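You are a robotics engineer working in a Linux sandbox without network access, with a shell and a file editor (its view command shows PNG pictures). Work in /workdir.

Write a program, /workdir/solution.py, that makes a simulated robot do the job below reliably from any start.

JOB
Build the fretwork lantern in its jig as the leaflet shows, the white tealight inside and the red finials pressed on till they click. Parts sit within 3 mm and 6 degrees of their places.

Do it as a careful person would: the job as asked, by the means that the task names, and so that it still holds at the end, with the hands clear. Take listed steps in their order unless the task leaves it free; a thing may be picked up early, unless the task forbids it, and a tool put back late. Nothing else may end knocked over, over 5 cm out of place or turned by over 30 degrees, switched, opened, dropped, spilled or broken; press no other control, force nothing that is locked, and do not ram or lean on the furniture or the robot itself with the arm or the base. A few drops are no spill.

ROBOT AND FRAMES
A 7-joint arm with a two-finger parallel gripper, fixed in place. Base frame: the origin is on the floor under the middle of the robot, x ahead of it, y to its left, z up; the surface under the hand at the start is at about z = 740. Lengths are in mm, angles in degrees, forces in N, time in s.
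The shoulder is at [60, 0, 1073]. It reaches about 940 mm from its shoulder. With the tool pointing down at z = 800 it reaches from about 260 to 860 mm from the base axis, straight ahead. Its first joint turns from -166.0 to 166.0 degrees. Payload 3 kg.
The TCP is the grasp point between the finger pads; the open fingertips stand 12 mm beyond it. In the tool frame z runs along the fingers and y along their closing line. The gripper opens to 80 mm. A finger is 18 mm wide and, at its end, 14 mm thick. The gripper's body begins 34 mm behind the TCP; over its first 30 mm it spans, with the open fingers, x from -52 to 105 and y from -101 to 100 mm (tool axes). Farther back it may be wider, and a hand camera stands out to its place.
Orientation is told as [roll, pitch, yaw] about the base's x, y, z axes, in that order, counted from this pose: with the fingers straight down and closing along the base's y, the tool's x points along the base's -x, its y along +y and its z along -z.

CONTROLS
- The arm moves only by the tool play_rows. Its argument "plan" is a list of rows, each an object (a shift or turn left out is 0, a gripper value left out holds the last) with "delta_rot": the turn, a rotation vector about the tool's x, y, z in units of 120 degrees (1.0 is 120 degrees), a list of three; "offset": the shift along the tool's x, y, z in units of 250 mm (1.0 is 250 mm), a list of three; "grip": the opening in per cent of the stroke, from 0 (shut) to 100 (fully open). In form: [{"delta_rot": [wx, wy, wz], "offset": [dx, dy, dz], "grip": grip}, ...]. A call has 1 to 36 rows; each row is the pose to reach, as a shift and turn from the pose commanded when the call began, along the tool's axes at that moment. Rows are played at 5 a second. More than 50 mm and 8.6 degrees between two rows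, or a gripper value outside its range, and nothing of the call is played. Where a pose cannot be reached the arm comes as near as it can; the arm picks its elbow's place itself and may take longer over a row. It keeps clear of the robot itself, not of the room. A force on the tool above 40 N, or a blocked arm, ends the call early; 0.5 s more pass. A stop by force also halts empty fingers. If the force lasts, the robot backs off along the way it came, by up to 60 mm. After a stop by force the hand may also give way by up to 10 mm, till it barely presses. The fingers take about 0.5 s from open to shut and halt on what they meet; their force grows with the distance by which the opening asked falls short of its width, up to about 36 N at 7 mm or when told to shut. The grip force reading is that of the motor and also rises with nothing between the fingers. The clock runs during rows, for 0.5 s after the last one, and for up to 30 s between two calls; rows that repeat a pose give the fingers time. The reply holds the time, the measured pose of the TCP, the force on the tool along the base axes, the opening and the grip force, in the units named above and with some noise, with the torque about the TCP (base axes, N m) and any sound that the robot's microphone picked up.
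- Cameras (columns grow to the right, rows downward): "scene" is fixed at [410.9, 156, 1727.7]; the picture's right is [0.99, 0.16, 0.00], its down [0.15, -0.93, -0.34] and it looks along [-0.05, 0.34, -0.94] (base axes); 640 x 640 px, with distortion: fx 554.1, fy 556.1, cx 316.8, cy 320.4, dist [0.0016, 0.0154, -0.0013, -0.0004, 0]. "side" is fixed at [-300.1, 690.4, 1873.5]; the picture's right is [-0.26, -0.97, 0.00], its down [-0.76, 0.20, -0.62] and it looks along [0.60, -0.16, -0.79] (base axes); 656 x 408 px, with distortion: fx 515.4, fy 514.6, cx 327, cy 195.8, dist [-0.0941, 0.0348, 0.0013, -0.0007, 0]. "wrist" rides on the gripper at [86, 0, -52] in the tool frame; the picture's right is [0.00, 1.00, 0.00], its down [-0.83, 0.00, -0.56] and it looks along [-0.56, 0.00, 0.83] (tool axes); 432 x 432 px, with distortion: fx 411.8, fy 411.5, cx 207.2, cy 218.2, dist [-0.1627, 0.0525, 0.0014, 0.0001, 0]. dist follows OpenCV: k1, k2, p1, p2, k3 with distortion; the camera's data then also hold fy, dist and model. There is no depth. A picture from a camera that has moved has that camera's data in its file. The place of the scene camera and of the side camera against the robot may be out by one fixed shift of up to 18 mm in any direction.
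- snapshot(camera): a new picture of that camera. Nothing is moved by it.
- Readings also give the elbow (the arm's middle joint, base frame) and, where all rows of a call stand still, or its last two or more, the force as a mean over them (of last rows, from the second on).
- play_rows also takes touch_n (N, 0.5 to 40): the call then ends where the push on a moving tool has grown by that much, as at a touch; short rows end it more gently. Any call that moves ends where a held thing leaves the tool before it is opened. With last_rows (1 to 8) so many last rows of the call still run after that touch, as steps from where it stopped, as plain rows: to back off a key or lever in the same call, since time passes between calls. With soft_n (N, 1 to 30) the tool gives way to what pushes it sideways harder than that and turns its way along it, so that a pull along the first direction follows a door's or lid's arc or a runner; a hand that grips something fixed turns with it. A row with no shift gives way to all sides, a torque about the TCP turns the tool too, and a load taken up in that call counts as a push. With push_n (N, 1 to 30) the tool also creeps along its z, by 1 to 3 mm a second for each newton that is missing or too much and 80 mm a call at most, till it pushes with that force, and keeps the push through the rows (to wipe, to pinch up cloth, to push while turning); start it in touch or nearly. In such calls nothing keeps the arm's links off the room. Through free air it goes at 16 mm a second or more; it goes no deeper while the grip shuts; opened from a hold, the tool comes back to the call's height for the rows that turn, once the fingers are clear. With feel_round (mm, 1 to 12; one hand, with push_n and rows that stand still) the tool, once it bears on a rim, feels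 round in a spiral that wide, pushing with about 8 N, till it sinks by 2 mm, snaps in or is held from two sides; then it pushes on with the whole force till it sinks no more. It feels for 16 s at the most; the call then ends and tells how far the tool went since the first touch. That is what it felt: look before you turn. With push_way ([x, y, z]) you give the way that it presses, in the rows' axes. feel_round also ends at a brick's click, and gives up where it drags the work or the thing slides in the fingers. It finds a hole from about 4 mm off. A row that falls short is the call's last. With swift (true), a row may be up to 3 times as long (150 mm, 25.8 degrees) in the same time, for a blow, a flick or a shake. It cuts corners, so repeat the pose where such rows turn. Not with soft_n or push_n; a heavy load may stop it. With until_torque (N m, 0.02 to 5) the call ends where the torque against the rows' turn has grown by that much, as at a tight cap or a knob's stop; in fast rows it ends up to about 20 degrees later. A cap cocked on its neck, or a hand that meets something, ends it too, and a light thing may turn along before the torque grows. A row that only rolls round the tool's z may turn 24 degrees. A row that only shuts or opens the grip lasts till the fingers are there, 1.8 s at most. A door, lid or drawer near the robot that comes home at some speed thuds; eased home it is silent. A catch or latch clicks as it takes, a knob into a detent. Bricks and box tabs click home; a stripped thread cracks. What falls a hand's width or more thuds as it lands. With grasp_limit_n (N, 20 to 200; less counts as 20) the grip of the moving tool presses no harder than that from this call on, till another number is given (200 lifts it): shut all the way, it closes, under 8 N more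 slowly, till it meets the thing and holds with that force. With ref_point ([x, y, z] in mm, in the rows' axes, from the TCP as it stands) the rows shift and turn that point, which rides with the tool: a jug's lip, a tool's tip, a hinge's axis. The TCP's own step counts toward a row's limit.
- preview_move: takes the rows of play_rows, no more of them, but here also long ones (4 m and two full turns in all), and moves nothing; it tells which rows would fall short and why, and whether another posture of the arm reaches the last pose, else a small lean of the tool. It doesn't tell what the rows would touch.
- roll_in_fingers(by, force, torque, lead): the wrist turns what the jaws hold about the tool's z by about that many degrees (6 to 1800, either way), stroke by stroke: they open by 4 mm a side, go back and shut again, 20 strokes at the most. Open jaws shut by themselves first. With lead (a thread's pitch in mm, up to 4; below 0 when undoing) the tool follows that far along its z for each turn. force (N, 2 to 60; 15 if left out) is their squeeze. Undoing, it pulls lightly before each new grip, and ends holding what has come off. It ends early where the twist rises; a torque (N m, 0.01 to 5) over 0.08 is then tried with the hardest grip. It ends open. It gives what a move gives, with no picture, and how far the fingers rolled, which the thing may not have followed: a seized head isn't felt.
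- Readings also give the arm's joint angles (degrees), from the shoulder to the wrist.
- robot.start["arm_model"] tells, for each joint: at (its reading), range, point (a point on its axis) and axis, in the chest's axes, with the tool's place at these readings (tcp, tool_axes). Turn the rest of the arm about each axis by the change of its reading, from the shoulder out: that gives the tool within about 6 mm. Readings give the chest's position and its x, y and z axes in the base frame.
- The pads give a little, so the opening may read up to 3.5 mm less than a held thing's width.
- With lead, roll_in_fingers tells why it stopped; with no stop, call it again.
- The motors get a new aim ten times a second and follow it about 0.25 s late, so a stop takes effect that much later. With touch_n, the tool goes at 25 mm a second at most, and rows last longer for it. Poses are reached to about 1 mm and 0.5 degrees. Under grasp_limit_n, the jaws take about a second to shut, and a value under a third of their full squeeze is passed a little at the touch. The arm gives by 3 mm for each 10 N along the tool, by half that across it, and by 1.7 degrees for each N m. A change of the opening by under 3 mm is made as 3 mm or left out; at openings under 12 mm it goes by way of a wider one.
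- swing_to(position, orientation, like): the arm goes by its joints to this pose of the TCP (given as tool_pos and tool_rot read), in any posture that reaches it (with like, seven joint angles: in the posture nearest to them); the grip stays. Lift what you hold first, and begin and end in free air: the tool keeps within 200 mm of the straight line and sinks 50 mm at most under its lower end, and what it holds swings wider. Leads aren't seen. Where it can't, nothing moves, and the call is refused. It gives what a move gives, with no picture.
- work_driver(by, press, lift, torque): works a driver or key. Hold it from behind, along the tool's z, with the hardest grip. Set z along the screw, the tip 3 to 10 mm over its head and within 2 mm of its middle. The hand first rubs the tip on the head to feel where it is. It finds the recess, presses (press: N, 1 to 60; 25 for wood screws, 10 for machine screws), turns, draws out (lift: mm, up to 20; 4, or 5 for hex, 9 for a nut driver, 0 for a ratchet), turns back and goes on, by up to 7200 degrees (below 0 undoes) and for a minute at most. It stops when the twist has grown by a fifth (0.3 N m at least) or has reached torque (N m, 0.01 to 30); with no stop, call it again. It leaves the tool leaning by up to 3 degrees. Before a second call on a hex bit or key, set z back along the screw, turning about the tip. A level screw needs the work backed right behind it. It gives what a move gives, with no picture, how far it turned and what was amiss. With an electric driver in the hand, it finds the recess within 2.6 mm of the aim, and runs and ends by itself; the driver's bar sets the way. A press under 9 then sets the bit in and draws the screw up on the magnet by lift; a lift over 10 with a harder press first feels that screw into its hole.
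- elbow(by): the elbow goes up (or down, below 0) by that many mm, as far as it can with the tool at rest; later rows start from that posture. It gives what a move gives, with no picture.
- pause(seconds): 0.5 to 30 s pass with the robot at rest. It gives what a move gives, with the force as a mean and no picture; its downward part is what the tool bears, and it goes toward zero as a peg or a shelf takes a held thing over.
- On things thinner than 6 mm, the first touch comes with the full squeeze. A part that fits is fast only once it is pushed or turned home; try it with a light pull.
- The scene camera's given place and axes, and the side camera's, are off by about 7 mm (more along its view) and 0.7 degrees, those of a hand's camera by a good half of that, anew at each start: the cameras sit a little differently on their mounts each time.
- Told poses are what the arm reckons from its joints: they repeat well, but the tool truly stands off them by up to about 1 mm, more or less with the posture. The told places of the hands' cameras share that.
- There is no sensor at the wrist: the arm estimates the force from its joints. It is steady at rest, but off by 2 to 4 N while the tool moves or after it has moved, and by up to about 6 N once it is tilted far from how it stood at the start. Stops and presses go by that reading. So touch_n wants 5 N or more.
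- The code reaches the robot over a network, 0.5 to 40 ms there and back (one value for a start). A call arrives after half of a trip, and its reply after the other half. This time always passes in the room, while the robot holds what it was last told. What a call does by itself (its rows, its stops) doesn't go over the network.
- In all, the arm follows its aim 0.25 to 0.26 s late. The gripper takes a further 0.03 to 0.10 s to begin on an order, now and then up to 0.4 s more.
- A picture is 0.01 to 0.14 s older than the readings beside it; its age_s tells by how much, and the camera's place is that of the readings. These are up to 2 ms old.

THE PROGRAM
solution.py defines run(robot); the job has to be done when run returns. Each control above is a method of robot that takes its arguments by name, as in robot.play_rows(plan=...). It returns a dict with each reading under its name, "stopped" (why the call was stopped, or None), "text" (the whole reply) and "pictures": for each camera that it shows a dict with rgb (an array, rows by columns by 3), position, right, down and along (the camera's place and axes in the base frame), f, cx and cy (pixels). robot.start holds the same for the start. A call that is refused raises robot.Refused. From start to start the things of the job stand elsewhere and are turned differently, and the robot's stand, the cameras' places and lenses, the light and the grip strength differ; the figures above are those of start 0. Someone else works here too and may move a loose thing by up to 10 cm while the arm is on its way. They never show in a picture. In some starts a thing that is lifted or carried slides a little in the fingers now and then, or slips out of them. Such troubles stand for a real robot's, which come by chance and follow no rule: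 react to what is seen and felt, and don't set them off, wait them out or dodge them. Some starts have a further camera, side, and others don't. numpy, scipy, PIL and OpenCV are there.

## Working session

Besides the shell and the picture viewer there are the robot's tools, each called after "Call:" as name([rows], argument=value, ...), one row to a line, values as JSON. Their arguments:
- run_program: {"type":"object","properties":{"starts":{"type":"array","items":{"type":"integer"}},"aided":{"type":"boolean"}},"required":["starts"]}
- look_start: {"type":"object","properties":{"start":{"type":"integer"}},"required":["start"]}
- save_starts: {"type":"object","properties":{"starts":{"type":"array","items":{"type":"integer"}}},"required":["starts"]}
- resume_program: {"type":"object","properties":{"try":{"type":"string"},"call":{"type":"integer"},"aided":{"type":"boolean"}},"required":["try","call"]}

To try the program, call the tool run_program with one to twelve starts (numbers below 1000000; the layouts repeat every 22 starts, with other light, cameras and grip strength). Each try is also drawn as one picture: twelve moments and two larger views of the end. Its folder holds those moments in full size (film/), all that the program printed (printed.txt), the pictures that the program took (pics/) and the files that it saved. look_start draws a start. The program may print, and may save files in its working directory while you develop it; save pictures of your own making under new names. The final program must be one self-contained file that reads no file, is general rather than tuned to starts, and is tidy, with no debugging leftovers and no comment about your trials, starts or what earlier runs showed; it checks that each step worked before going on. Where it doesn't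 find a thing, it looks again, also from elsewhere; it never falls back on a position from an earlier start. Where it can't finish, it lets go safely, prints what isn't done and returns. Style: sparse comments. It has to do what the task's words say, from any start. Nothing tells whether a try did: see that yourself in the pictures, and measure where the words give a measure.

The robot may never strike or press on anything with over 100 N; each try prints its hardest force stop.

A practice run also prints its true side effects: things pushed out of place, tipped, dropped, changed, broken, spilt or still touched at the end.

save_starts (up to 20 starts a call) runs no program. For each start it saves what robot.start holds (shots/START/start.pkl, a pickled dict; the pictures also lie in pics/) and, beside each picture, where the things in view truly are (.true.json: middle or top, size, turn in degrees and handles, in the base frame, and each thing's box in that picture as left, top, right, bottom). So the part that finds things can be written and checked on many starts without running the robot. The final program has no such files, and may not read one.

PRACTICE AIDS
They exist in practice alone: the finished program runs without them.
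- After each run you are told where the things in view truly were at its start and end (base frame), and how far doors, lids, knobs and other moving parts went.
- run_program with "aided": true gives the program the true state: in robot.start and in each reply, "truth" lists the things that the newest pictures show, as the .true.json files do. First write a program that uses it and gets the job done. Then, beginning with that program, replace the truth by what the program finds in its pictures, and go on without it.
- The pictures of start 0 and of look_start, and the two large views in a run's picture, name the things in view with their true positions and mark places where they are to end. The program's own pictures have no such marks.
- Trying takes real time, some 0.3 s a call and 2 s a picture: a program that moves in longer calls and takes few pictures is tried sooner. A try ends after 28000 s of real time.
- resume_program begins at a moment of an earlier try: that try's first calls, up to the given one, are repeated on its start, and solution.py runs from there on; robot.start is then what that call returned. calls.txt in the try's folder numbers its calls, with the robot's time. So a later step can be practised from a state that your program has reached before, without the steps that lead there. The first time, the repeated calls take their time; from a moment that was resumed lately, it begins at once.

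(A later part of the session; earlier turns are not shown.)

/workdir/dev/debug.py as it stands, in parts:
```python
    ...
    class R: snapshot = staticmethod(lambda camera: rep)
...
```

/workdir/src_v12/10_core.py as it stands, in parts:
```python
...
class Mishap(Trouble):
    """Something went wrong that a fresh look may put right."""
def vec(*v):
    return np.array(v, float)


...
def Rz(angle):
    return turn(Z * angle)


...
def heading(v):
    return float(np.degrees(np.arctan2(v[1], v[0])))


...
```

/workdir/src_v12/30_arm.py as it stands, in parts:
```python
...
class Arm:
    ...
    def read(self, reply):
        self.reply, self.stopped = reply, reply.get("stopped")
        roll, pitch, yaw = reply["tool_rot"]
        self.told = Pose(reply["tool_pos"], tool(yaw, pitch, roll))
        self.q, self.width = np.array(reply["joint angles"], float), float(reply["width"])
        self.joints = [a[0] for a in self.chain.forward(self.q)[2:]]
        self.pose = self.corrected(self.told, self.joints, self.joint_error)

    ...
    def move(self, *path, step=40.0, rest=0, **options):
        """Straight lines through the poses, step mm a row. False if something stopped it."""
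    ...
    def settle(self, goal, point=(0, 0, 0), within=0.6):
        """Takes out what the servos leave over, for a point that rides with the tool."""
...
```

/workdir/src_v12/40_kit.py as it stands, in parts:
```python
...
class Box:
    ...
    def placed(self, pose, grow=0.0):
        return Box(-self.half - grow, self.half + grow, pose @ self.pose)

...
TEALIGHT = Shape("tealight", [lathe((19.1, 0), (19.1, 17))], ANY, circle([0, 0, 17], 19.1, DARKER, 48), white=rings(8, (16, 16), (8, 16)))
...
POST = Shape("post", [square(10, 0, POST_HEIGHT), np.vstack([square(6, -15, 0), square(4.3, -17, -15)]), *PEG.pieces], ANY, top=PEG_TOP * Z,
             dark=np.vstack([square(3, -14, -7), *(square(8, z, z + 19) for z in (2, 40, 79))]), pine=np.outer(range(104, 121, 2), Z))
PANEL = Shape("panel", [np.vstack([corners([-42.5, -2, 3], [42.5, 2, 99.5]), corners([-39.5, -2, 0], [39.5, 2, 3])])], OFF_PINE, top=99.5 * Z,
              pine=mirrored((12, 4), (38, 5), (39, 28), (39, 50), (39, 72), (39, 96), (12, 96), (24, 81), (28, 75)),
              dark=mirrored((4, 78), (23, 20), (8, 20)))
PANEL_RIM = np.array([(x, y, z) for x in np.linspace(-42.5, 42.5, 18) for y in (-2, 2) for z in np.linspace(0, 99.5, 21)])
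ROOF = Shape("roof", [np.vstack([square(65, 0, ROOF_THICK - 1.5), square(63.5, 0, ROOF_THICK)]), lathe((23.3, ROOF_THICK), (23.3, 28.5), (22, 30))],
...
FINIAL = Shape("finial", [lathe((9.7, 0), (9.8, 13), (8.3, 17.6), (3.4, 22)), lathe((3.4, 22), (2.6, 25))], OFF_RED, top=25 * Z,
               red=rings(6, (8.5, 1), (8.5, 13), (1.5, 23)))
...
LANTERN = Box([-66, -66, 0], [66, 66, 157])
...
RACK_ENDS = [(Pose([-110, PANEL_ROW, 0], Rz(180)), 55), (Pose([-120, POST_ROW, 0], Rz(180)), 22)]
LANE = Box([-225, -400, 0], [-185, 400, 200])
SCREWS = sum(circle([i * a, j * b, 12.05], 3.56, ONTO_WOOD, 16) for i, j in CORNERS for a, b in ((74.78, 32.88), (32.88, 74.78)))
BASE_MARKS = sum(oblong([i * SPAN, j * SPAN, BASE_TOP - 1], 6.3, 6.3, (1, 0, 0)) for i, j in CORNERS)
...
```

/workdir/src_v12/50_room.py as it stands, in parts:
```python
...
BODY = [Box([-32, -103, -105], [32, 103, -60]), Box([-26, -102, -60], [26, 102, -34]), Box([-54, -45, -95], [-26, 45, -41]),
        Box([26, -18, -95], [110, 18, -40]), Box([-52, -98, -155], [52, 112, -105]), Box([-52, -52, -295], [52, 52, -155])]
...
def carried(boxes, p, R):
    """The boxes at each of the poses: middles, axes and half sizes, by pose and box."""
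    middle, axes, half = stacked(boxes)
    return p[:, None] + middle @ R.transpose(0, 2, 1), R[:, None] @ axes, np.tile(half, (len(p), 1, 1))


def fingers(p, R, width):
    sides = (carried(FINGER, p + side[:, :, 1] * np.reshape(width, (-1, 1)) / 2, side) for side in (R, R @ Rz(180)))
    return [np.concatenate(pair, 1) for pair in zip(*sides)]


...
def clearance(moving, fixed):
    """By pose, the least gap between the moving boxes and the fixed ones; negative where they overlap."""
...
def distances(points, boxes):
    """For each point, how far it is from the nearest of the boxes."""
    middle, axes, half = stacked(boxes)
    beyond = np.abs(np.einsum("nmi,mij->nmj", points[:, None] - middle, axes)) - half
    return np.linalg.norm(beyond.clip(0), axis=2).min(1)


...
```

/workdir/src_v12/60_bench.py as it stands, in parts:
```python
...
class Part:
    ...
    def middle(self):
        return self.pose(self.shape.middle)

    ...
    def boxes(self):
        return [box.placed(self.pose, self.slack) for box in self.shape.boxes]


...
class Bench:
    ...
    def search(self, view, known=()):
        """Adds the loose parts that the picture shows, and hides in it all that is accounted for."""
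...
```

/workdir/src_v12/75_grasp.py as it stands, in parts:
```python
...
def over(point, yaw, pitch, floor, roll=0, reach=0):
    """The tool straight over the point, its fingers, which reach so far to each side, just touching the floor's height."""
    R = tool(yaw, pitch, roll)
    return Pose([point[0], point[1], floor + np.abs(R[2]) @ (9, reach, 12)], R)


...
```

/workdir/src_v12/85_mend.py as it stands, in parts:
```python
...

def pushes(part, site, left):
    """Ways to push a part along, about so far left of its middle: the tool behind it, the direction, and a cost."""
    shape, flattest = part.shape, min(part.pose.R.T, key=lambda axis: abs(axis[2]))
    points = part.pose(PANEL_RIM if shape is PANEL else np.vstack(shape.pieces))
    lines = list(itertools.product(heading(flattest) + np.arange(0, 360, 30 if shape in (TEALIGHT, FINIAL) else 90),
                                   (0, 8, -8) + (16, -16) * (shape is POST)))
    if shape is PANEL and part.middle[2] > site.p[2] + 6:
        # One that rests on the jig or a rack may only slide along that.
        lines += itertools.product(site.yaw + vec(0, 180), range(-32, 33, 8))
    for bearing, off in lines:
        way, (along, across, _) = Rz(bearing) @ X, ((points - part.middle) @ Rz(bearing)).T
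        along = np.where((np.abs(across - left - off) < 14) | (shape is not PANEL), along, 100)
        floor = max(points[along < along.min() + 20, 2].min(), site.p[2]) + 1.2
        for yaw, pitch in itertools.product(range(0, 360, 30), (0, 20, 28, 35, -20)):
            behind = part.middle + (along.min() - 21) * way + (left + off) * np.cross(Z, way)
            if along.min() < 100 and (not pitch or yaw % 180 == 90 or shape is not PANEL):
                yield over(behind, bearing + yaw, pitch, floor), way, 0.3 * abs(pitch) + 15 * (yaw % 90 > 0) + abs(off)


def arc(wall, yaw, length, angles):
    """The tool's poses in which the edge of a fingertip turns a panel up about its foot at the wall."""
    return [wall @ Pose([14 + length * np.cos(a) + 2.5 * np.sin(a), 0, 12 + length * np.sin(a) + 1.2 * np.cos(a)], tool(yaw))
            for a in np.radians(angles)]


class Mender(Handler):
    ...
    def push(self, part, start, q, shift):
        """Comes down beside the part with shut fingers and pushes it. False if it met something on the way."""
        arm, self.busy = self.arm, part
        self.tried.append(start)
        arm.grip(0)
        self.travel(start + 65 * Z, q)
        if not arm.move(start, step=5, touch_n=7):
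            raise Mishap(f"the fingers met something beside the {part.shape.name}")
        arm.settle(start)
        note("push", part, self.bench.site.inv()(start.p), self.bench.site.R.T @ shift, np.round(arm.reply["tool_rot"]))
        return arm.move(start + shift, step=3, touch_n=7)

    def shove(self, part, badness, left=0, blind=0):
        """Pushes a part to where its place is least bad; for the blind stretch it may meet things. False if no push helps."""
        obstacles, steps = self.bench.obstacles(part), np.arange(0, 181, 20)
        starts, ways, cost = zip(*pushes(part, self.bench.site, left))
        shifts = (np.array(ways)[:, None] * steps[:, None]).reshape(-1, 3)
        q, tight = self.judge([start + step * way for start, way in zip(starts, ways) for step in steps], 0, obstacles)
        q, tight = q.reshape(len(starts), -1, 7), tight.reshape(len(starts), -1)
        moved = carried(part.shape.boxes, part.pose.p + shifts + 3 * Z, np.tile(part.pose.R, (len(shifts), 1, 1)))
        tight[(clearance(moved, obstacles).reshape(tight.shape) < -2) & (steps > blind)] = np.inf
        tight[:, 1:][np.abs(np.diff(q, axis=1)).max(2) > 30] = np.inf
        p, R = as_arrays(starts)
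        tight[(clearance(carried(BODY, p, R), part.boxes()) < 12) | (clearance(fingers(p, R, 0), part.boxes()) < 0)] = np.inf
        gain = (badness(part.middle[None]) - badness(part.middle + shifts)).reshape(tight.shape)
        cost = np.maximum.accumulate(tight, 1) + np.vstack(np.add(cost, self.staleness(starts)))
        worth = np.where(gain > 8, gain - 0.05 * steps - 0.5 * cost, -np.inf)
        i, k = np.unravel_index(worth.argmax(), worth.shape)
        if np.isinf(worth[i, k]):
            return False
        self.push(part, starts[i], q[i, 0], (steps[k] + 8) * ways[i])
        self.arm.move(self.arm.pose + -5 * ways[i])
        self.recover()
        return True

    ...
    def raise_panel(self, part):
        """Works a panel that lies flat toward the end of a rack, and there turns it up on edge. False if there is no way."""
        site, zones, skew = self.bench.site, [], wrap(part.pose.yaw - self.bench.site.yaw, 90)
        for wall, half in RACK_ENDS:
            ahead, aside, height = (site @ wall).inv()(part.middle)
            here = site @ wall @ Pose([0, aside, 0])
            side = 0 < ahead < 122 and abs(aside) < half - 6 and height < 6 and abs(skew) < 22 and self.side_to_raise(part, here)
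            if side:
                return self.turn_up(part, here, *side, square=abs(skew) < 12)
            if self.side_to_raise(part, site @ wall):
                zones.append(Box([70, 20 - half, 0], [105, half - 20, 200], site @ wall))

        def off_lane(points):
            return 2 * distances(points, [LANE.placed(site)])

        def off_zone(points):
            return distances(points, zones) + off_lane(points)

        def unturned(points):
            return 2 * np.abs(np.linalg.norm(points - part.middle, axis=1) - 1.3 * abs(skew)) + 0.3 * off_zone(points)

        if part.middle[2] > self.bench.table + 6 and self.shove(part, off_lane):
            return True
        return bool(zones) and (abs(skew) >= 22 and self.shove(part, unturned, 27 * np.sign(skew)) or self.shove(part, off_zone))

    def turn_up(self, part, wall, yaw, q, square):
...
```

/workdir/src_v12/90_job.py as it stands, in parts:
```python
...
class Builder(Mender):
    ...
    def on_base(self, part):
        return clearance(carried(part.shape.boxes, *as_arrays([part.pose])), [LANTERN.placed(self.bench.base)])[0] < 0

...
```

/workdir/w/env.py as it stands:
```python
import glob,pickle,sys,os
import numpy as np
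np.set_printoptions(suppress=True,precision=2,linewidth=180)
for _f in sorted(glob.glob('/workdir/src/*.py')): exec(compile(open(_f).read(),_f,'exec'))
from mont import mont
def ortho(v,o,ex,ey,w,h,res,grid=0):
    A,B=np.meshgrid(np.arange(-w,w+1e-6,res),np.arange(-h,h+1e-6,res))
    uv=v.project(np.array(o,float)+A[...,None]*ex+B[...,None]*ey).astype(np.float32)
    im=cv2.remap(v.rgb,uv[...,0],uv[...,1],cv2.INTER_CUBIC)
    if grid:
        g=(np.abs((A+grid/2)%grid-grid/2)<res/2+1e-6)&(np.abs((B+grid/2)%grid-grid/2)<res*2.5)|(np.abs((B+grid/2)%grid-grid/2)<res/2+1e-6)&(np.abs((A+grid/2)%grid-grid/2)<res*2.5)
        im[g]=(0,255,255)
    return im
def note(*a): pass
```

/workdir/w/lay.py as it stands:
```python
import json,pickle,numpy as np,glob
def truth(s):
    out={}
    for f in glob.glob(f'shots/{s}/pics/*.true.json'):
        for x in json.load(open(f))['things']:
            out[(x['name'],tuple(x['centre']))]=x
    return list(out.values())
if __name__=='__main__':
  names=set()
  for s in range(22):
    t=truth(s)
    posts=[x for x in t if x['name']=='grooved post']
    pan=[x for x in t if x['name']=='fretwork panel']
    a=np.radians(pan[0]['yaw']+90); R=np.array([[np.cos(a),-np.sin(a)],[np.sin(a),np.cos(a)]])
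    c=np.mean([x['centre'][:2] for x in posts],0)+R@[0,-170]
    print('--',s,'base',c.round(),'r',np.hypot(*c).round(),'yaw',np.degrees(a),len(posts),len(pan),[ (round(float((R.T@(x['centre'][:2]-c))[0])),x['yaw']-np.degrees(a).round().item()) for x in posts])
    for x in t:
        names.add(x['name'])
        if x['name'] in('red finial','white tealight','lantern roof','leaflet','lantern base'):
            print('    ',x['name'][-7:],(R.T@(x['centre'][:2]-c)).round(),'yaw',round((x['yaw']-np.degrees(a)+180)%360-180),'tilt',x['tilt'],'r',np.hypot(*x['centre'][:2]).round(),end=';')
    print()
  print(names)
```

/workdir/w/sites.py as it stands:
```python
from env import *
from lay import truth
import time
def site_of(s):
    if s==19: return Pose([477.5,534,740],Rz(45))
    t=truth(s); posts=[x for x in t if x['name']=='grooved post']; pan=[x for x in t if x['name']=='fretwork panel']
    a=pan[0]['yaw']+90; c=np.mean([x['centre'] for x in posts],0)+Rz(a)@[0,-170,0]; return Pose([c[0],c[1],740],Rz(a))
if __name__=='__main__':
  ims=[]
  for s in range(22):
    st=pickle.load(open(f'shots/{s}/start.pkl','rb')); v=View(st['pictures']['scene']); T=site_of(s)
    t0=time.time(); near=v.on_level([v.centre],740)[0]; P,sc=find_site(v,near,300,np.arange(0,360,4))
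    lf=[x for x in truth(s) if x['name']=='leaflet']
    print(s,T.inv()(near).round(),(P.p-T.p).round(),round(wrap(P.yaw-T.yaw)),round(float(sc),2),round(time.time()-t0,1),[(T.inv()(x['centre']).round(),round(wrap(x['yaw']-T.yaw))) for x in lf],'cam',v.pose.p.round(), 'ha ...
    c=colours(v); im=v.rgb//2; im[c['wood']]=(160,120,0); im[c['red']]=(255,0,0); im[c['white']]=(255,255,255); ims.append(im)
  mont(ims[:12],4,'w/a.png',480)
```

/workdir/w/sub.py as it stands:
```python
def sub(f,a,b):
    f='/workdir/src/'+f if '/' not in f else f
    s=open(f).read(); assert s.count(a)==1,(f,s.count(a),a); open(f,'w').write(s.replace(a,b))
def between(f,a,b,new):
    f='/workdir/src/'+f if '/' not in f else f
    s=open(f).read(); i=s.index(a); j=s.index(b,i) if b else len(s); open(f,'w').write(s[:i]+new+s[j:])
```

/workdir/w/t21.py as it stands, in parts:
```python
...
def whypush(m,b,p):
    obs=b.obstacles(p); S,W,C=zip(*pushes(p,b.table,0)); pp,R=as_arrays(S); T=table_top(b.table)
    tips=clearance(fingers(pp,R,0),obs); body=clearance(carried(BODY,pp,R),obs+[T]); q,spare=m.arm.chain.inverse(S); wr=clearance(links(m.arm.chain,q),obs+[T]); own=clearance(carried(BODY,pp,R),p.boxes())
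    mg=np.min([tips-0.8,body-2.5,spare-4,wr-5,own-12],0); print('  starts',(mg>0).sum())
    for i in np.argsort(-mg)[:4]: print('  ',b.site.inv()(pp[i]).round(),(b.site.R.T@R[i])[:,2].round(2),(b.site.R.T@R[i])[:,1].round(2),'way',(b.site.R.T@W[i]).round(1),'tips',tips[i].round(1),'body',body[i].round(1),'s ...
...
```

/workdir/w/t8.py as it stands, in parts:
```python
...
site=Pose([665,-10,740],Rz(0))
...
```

```bash
cd /workdir && cat > w/ed.py <<'EOF'
from sub import *
between('85_mend.py','def pushes(','def arc(','''def pushes(part, site, left):
    """Ways to push a part along, about so far left of its middle: the tool behind it, the direction, and a cost."""
    shape, flattest = part.shape, min(part.pose.R.T, key=lambda axis: abs(axis[2]))
    points = part.pose(PANEL_POINTS if shape is PANEL else np.vstack(shape.pieces))
    lines = list(itertools.product(heading(flattest) + np.arange(0, 360, 30 if shape in (TEALIGHT, FINIAL) else 90),
                                   (0, 8, -8) + (16, -16) * (shape is POST)))
    if shape is PANEL and not left and part.middle[2] > site.p[2] + 6:
        # Between the jig and the racks it may be free to slide only along them.
        lines += itertools.product(site.yaw + vec(0, 180), range(-32, 33, 8))
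    for bearing, off in lines:
        way, (along, across, _) = Rz(bearing) @ X, ((points - part.middle) @ Rz(bearing)).T
        met = (np.abs(across - left - off) < 14) | (shape is not PANEL)
        if met.mean() > 0.15:
            rear = along[met].min()
            behind = part.middle + (rear - 21) * way + (left + off) * np.cross(Z, way)
            floor = max(points[met & (along < rear + 20), 2].min(), site.p[2]) + 1.2
            for yaw, pitch in itertools.product(range(0, 360, 30), (0, 20, 28, 35, -20)):
                if not pitch or yaw % 180 == 90 or shape is not PANEL:
                    yield over(behind, bearing + yaw, pitch, floor), way, 0.3 * abs(pitch) + 15 * (yaw % 90 > 0) + abs(off)


''')
sub('40_kit.py','PANEL_RIM = ','PANEL_POINTS = ')
sub('40_kit.py','''LANE = Box([-225, -400, 0], [-185, 400, 200])
''','''LANE, WORK_AREA = Box([-225, -400, 0], [-185, 400, 200]), Box([-260, -340, 0], [160, 330, 200])
''')
sub('85_mend.py','''        tight[(clearance(carried(BODY, p, R), part.boxes()) < 12) | (clearance(fingers(p, R, 0), part.boxes()) < 0)] = np.inf
''','''        tight[(clearance(carried(BODY, p, R), part.boxes()) < 12) | (clearance(fingers(p, R, 0), part.boxes()) < 0)] = np.inf
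        tight[sum(np.linalg.norm(p - old.p, axis=1) < 12 for old in self.tried) > 1] = np.inf
        outside = distances(part.middle + shifts, [WORK_AREA.placed(self.bench.site)]).reshape(tight.shape)
        tight[outside > outside[:, :1] + 1] = np.inf
''')
sub('85_mend.py','''        if not arm.move(start, step=5, touch_n=7):
            raise Mishap(f"the fingers met something beside the {part.shape.name}")
        arm.settle(start)
''','''        if not arm.move(start + 4 * Z, step=5, touch_n=7):
            raise Mishap(f"the fingers met something beside the {part.shape.name}")
        arm.settle(start + 4 * Z, within=0.3)
        if not arm.move(start, step=0.8, touch_n=7):
            start = arm.pose + 0.8 * Z
            arm.move(start)
''')
sub('85_mend.py','''        if part.middle[2] > self.bench.table + 6 and self.shove(part, off_lane):
            return True
        return bool(zones) and (abs(skew) >= 22 and self.shove(part, unturned, 27 * np.sign(skew)) or self.shove(part, off_zone))
''','''        if (part.middle[2] > self.bench.table + 6 or not zones) and self.shove(part, off_lane):
            return True
        return bool(zones) and (abs(skew) >= 22 and self.shove(part, unturned, 27 * np.sign(skew)) or self.shove(part, off_zone))
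''')
sub('90_job.py','[LANTERN.placed(self.bench.base)])[0] < 0','[LANTERN.placed(self.bench.base, -8)])[0] < 0')
EOF
cd w && python3 ed.py; cd ..; python3 w/t25.py 054_start160/ | grep -e True -e False; sed -i 's/pushes(p,b.table,0)/pushes(p,b.site,0)/' w/t21.py; grep -n "push panel\|push post\|push finial" -h runs/0[2-5]*/notes.txt | grep -v "^0" | awk '{print $(NF-5)}' | head -0; python3 - <<'EOF'
import glob,re,numpy as np
# how the earlier table-level pushes stood against their aim
for f in sorted(glob.glob('/workdir/runs/05[56]*/notes.txt')):
    z=[]
    tab=float(re.search(r'site \[(.*?)\]',open(f).read())[1].split()[2]) if 'mount' in open(f).read() else 740.4
    for l in open(f):
        m=re.search(r'push panel \[(.*?)\].* z ([\d.]+) F',l)
        if m: z.append(round(float(m[2])-tab-float(m[1].split()[2]),1))
    print(f.split('/')[3],z[:25])
EOF
```

```text
False ['[8pa(-5,89) NO]']
055_start160 [0.5, 0.6, -0.2, 0.2, -0.1]
056_start0 [0.4, -0.3, 0.0, -1.1, 0.2, 0.1, -0.0, 0.1, 0.7, 0.1, 0.2, 0.1, 0.3, -0.3, -1.1, 0.1, -0.2, -0.1, -0.1, 0.3, 0.5, -0.0, 0.2, 0.2, -0.0]
056_start11 [0.2, 0.8]
056_start13 [0.6, 0.2, -0.3, 0.3, -0.2, -0.1, 0.2, 0.4]
056_start16 [-0.3, 0.5, 0.0, 0.0, 0.4, 0.7, -0.1, -0.3, 0.8, 0.5, 0.2, 0.7, -0.4, -0.4, 0.5, 0.9, -0.5, -0.3, 0.2, 0.0, -0.5, 0.8, -0.2, 0.9]
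056_start19 []
056_start3 [-0.1, 0.3, 0.5]
056_start5 []
056_start8 [0.1, -0.1, -0.2, -0.2, 0.8, 0.8]Traceback (most recent call last):
  File "/workdir/w/t25.py", line 25, in <module>
    whypush(m,b,p); EV.clear(); print(m.put_right(p),EV)
                                      ~~~~~~~~~~~^^^
  File "/workdir/src/85_mend.py", line 224, in put_right
    return self.raise_panel(part) if part.shape is PANEL else self.make_room(part)
           ~~~~~~~~~~~~~~~~^^^^^^
  File "/workdir/src/85_mend.py", line 198, in raise_panel
    if (part.middle[2] > self.bench.table + 6 or not zones) and self.shove(part, off_lane):
                                                                ~~~~~~~~~~^^^^^^^^^^^^^^^^
  File "/workdir/src/85_mend.py", line 156, in shove
    self.push(part, starts[i], q[i, 0], (steps[k] + 8) * ways[i])
    ~~~~~~~~~^^^^^^^^^^^^^^^^^^^^^^^^^^^^^^^^^^^^^^^^^^^^^^^^^^^^
  File "/workdir/w/dry.py", line 39, in push
    s.arm.expect=None; Builder.push(s,part,start,q,shift); b=s.bench; n=np.linalg.norm(shift)
                       ~~~~~~~~~~~~^^^^^^^^^^^^^^^^^^^^^^
  File "/workdir/src/85_mend.py", line 128, in push
    arm.settle(start + 4 * Z, within=0.3)
    ~~~~~~~~~~^^^^^^^^^^^^^^^^^^^^^^^^^^^
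TypeError: FakeArm.settle() got an unexpected keyword argument 'within'
```

```bash
cd /workdir && ls && wc -l src/* && cat w/dry.py | head -120
```

```text
dev
final_v1.py
final_v2.py
final_v3.py
final_v4.py
final_v5.py
final_v6.py
final_v7.py
mk
pics
runs
shots
solution.py
src
src_v1
src_v10
src_v11
src_v12
src_v2
src_v3
src_v4
src_v5
src_v6
src_v7
src_v8
src_v9
start0
w
  142 src/10_core.py
  250 src/20_view.py
   93 src/30_arm.py
  125 src/40_kit.py
   62 src/50_room.py
  203 src/60_bench.py
  143 src/70_hand.py
  114 src/75_grasp.py
  232 src/80_take.py
  224 src/85_mend.py
  163 src/90_job.py
 1751 total
from env import *
from sites import site_of
from lay import truth
import time
EV=[]
class Rb:
    class Refused(Exception): pass
class FakeArm(Arm):
    robot=Rb
    def __init__(s,st):
        s.chain=Chain(st); s.q=np.array(st['joint angles']); p,R=s.chain.forward(s.q)[:2]; s.pose=s.aim=Pose(p[0],R[0]); s.width=80; s.stopped=None; s.reply={'heard':'snap','tool_rot':0}; s.expect=None
    def move(s,*path,grip=None,**o):
        for g in path:
            q,sp=s.chain.inverse([g],s.q)
            if np.linalg.norm(s.chain.forward(q)[0][0]-g.p)>1.5: EV.append('UNREACH')
            s.q=q[0]; s.pose=s.aim=g
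        if grip is not None: s.width=grip
        return True
    def settle(s,*a): pass
    def swing(s,like): s.q=like; p,R=s.chain.forward(like)[:2]; s.pose=s.aim=Pose(p[0],R[0]); return True
    def grip(s,o,limit=0): s.width=max(o,s.expect) if o==0 and s.expect else o; return s.width
    def look(s): return None
class Dry(Builder):
    def survey(s,side=1,tidy=True): s.stand_aside(side)
    def spot(s,part,view): part.slack=0.5
    def check_hold(s): pass
    def in_place(s,part): return True
    def read_grooves(s,p): p.pose=p.pose@Pose(R=Rz(90*np.random.randint(4)))
    def choose(s,part,*a):
        r=Builder.choose(s,part,*a)
        if r: s.arm.expect=r[0].width; s.last=r[0]
        return r
    def lower(s,goal,depth,tip): s.arm.move(goal); return 0
    def lay_aside(s,part):
        xy=s.bench.site.inv()(part.middle); r=Builder.lay_aside(s,part)
        n=sum(p.built for p in s.bench.parts)
        EV.append(f"[{n}{part.shape.name[:2]}({xy[0]:.0f},{xy[1]:.0f})"+(f" c{s.last.cost:.0f}]" if r else " NO]")); return r
    def push(s,part,start,q,shift):
        s.arm.expect=None; Builder.push(s,part,start,q,shift); b=s.bench; n=np.linalg.norm(shift)
        if abs(n%20-8)<1e-3:
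            EV.append(f"push{b.site.inv()(part.middle).round()[:2]}by{(b.site.R.T@shift).round()[:2]}"); part.pose=part.pose+(shift-8*unit(shift))
            if part.shape is PANEL:
                flat=Pose([*part.middle[:2],b.table+2],Rz(heading(part.pose.R[:,2]))@turn(90*Y)@Rz(90))@Pose(-PANEL.middle)
                if clearance(carried(PANEL.boxes,*as_arrays([flat])),b.obstacles(part))[0]>0: part.pose=flat
        else:
            way=unit(shift); foot=(start.p+shift+94*way)*vec(1,1,0)+b.table*Z
            yaw=heading(way)+90*np.round((heading(part.pose.R[:,2])-heading(way))/90); R=Rz(yaw)@turn(90*Y)@Rz(90)
            L=99.5 if abs(R[:,2]@way)>0.5 else 85; skew=abs(wrap(part.pose.yaw-yaw,90))
            s.arm.pose=s.arm.aim=start+shift-0 if 0 else Pose(start.p+shift-(L-80)*way,start.R)
            part.pose=Pose(foot-way*L/2+2*Z,R)@Pose(-PANEL.middle); s.up=(part,foot,way,L); EV.append(f'wall{b.site.inv()(foot).round()[:2]}skew{skew:.0f}')
    def recover(s):
        if getattr(s,'up',None) and s.arm.pose.p[2]>s.bench.table+60:
            part,foot,way,L=s.up; R=turn(90*np.cross(Z,way))@part.pose.R
            part.pose=min(alike(PANEL,Pose(foot-3*way+L/2*Z,R)@Pose(-PANEL.middle)),key=lambda p:p.R[2,0]); EV.append(f'RAISED{R[2,2]:.0f}')
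        s.up=None; s.let_go(); s.busy=None
    def find_again(s,*a): pass
    def take_down(s,part):
        n=s.progress; r=Builder.take_down(s,part); EV.append(f'DOWN{n}>{s.progress}{"x" if part in s.hopeless else ""}' if r else 'nodown'); return r
    def find(s,shape): return s.bench.waiting(shape)[::1 if shape in LOOSE else -1]
    def press(s,part,f): s.arm.expect=None; Builder.press(s,part,f); return 0
    def build_in(s,part,*a):
        r=Builder.build_in(s,part,*a)
        if not r and part.shape is not FINIAL: EV.append('NOWAY '+part.shape.name)
        return r
_C={}
def layout(s):
    f=f'/workdir/w/cache/lay{s}.pkl'
    if os.path.exists(f): return pickle.load(open(f,'rb'))
    st=pickle.load(open(f'/workdir/shots/{s}/start.pkl','rb')); T=site_of(s)
    run=sorted(glob.glob(f'/workdir/runs/*_start{s}/log.pkl')); b=None
    for r in run[::-1]:
        try: D=pickle.load(open(r,'rb'))
        except Exception: continue
        if not isinstance(D,dict): continue
        sc=[l for l in D['log'] if l.get('scene')]
        if sc and sc[0]['clock']<30:
            v=View(sc[0]['pic']); b=Bench.seen_in(v); break
    if b is None: v=View(st['pictures']['scene']); b=Bench.seen_in(v)
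    b.site=b.base=T; b.stock(); b.survey(v)
    out=dict(leaflet=(b.leaflet.p,b.leaflet.R),parts=[(p.shape.name,p.pose.p,p.pose.R) for p in b.parts[8:]],others=[(o.pose.p,o.pose.R,o.half) for o in b.others])
    os.makedirs('/workdir/w/cache',exist_ok=True); pickle.dump(out,open(f,'wb')); return out
SH={s.name:s for s in (TEALIGHT,POST,PANEL,ROOF,FINIAL)}
def make(s,cls=Dry):
    st=pickle.load(open(f'/workdir/shots/{s}/start.pkl','rb')); L=layout(s); T=site_of(s)
    b=Bench(T,Pose(),Pose(*L['leaflet'])); b.stock()
    b.parts+=[Part(SH[n],Pose(p,R),3.0) for n,p,R in L['parts']]
    b.others=[Box(-h,h,Pose(p,R)) for p,R,h in L['others']]
    r=Rb(); r.start=st; m=cls(r); m.arm=FakeArm(st); m.bench=b; return m
def go(m,upto=5):
    EV.clear()
    try:
        for _ in range(50):
            if m.progress<(0,1,5,9,10,14)[upto]: m.advance()
    except Trouble as e: EV.append('TROUBLE '+str(e))
if __name__=='__main__':
  for s in eval(sys.argv[1]):
    m=make(s); t0=time.time(); n=len(m.bench.parts); go(m)
    print(s,n,len(m.bench.others),sum(p.built for p in m.bench.parts),' '.join(EV),round(time.time()-t0),flush=True)
```

```bash
cd /workdir && cat mk && diff -r src src_v11 | head -400
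```

```text
#!/bin/bash
cd /workdir
if [ "$1" = final ]; then cat src/*.py | grep -v '^ *note(' > solution.py; else cat src/*.py dev/debug.py "$@" > solution.py; fi
python3 -m pyflakes solution.py 2>/dev/null | head; python3 -c "import ast;ast.parse(open('solution.py').read())"; wc -l solution.py
diff -r src/40_kit.py src_v11/40_kit.py
60d59
< PANEL_POINTS = np.array([(x, y, z) for x in np.linspace(-42.5, 42.5, 18) for y in (-2, 2) for z in np.linspace(0, 99.5, 21)])
73c72
< LANE, WORK_AREA = Box([-225, -400, 0], [-185, 400, 200]), Box([-260, -340, 0], [160, 330, 200])
---
> LANE = Box([-225, -400, 0], [-185, 400, 200])
diff -r src/85_mend.py src_v11/85_mend.py
5c5
< def pushes(part, site, left):
---
> def pushes(part, table, left):
7,23c7,15
<     shape, flattest = part.shape, min(part.pose.R.T, key=lambda axis: abs(axis[2]))
<     points = part.pose(PANEL_POINTS if shape is PANEL else np.vstack(shape.pieces))
<     lines = list(itertools.product(heading(flattest) + np.arange(0, 360, 30 if shape in (TEALIGHT, FINIAL) else 90),
<                                    (0, 8, -8) + (16, -16) * (shape is POST)))
<     if shape is PANEL and not left and part.middle[2] > site.p[2] + 6:
<         # Between the jig and the racks it may be free to slide only along them.
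<         lines += itertools.product(site.yaw + vec(0, 180), range(-32, 33, 8))
<     for bearing, off in lines:
<         way, (along, across, _) = Rz(bearing) @ X, ((points - part.middle) @ Rz(bearing)).T
<         met = (np.abs(across - left - off) < 14) | (shape is not PANEL)
<         if met.mean() > 0.15:
<             rear = along[met].min()
<             behind = part.middle + (rear - 21) * way + (left + off) * np.cross(Z, way)
<             floor = max(points[met & (along < rear + 20), 2].min(), site.p[2]) + 1.2
<             for yaw, pitch in itertools.product(range(0, 360, 30), (0, 20, 28, 35, -20)):
<                 if not pitch or yaw % 180 == 90 or shape is not PANEL:
<                     yield over(behind, bearing + yaw, pitch, floor), way, 0.3 * abs(pitch) + 15 * (yaw % 90 > 0) + abs(off)
---
>     points, flattest = part.pose(np.vstack(part.shape.pieces)), min(part.pose.R.T, key=lambda axis: abs(axis[2]))
>     for bearing in heading(flattest) + np.arange(0, 360, 30 if part.shape in (TEALIGHT, FINIAL) else 90):
>         way = Rz(bearing) @ X
>         along = (points - part.middle) @ way
>         floor = max(points[along < along.min() + 20, 2].min(), table) + 1.2
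>         for off, yaw, pitch in itertools.product((0, 8, -8) + (16, -16) * (part.shape is POST), range(0, 360, 30), (0, 20, 28, 35, -20)):
>             behind = part.middle + (along.min() - 21) * way + (left + off) * np.cross(Z, way)
>             if not pitch or yaw % 180 == 90 or part.shape is not PANEL:
>                 yield over(behind, bearing + yaw, pitch, floor), way, 0.3 * abs(pitch) + 15 * (yaw % 90 > 0) + abs(off)
126c118
<         if not arm.move(start + 4 * Z, step=5, touch_n=7):
---
>         if not arm.move(start, step=5, touch_n=7):
128,131c120
<         arm.settle(start + 4 * Z, within=0.3)
<         if not arm.move(start, step=0.8, touch_n=7):
<             start = arm.pose + 0.8 * Z
<             arm.move(start)
---
>         arm.settle(start)
138c127
<         starts, ways, cost = zip(*pushes(part, self.bench.site, left))
---
>         starts, ways, cost = zip(*pushes(part, self.bench.table, left))
145,149c134
<         p, R = as_arrays(starts)
<         tight[(clearance(carried(BODY, p, R), part.boxes()) < 12) | (clearance(fingers(p, R, 0), part.boxes()) < 0)] = np.inf
<         tight[sum(np.linalg.norm(p - old.p, axis=1) < 12 for old in self.tried) > 1] = np.inf
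<         outside = distances(part.middle + shifts, [WORK_AREA.placed(self.bench.site)]).reshape(tight.shape)
<         tight[outside > outside[:, :1] + 1] = np.inf
---
>         tight[clearance(carried(BODY, *as_arrays(starts)), part.boxes()) < 12] = np.inf
189,191d173
<         def off_lane(points):
<             return 2 * distances(points, [LANE.placed(site)])
< 
193c175
<             return distances(points, zones) + off_lane(points)
---
>             return distances(points, zones) + 2 * distances(points, [LANE.placed(site)])
198,199d179
<         if (part.middle[2] > self.bench.table + 6 or not zones) and self.shove(part, off_lane):
<             return True
diff -r src/90_job.py src_v11/90_job.py
82,84d81
<     def on_base(self, part):
<         return clearance(carried(part.shape.boxes, *as_arrays([part.pose])), [LANTERN.placed(self.bench.base, -8)])[0] < 0
< 
107c104
<             parts = [part for part in self.bench.waiting(PANEL) if shape is POST and self.on_base(part)] or self.find(shape)
---
>             parts = self.find(shape)
```

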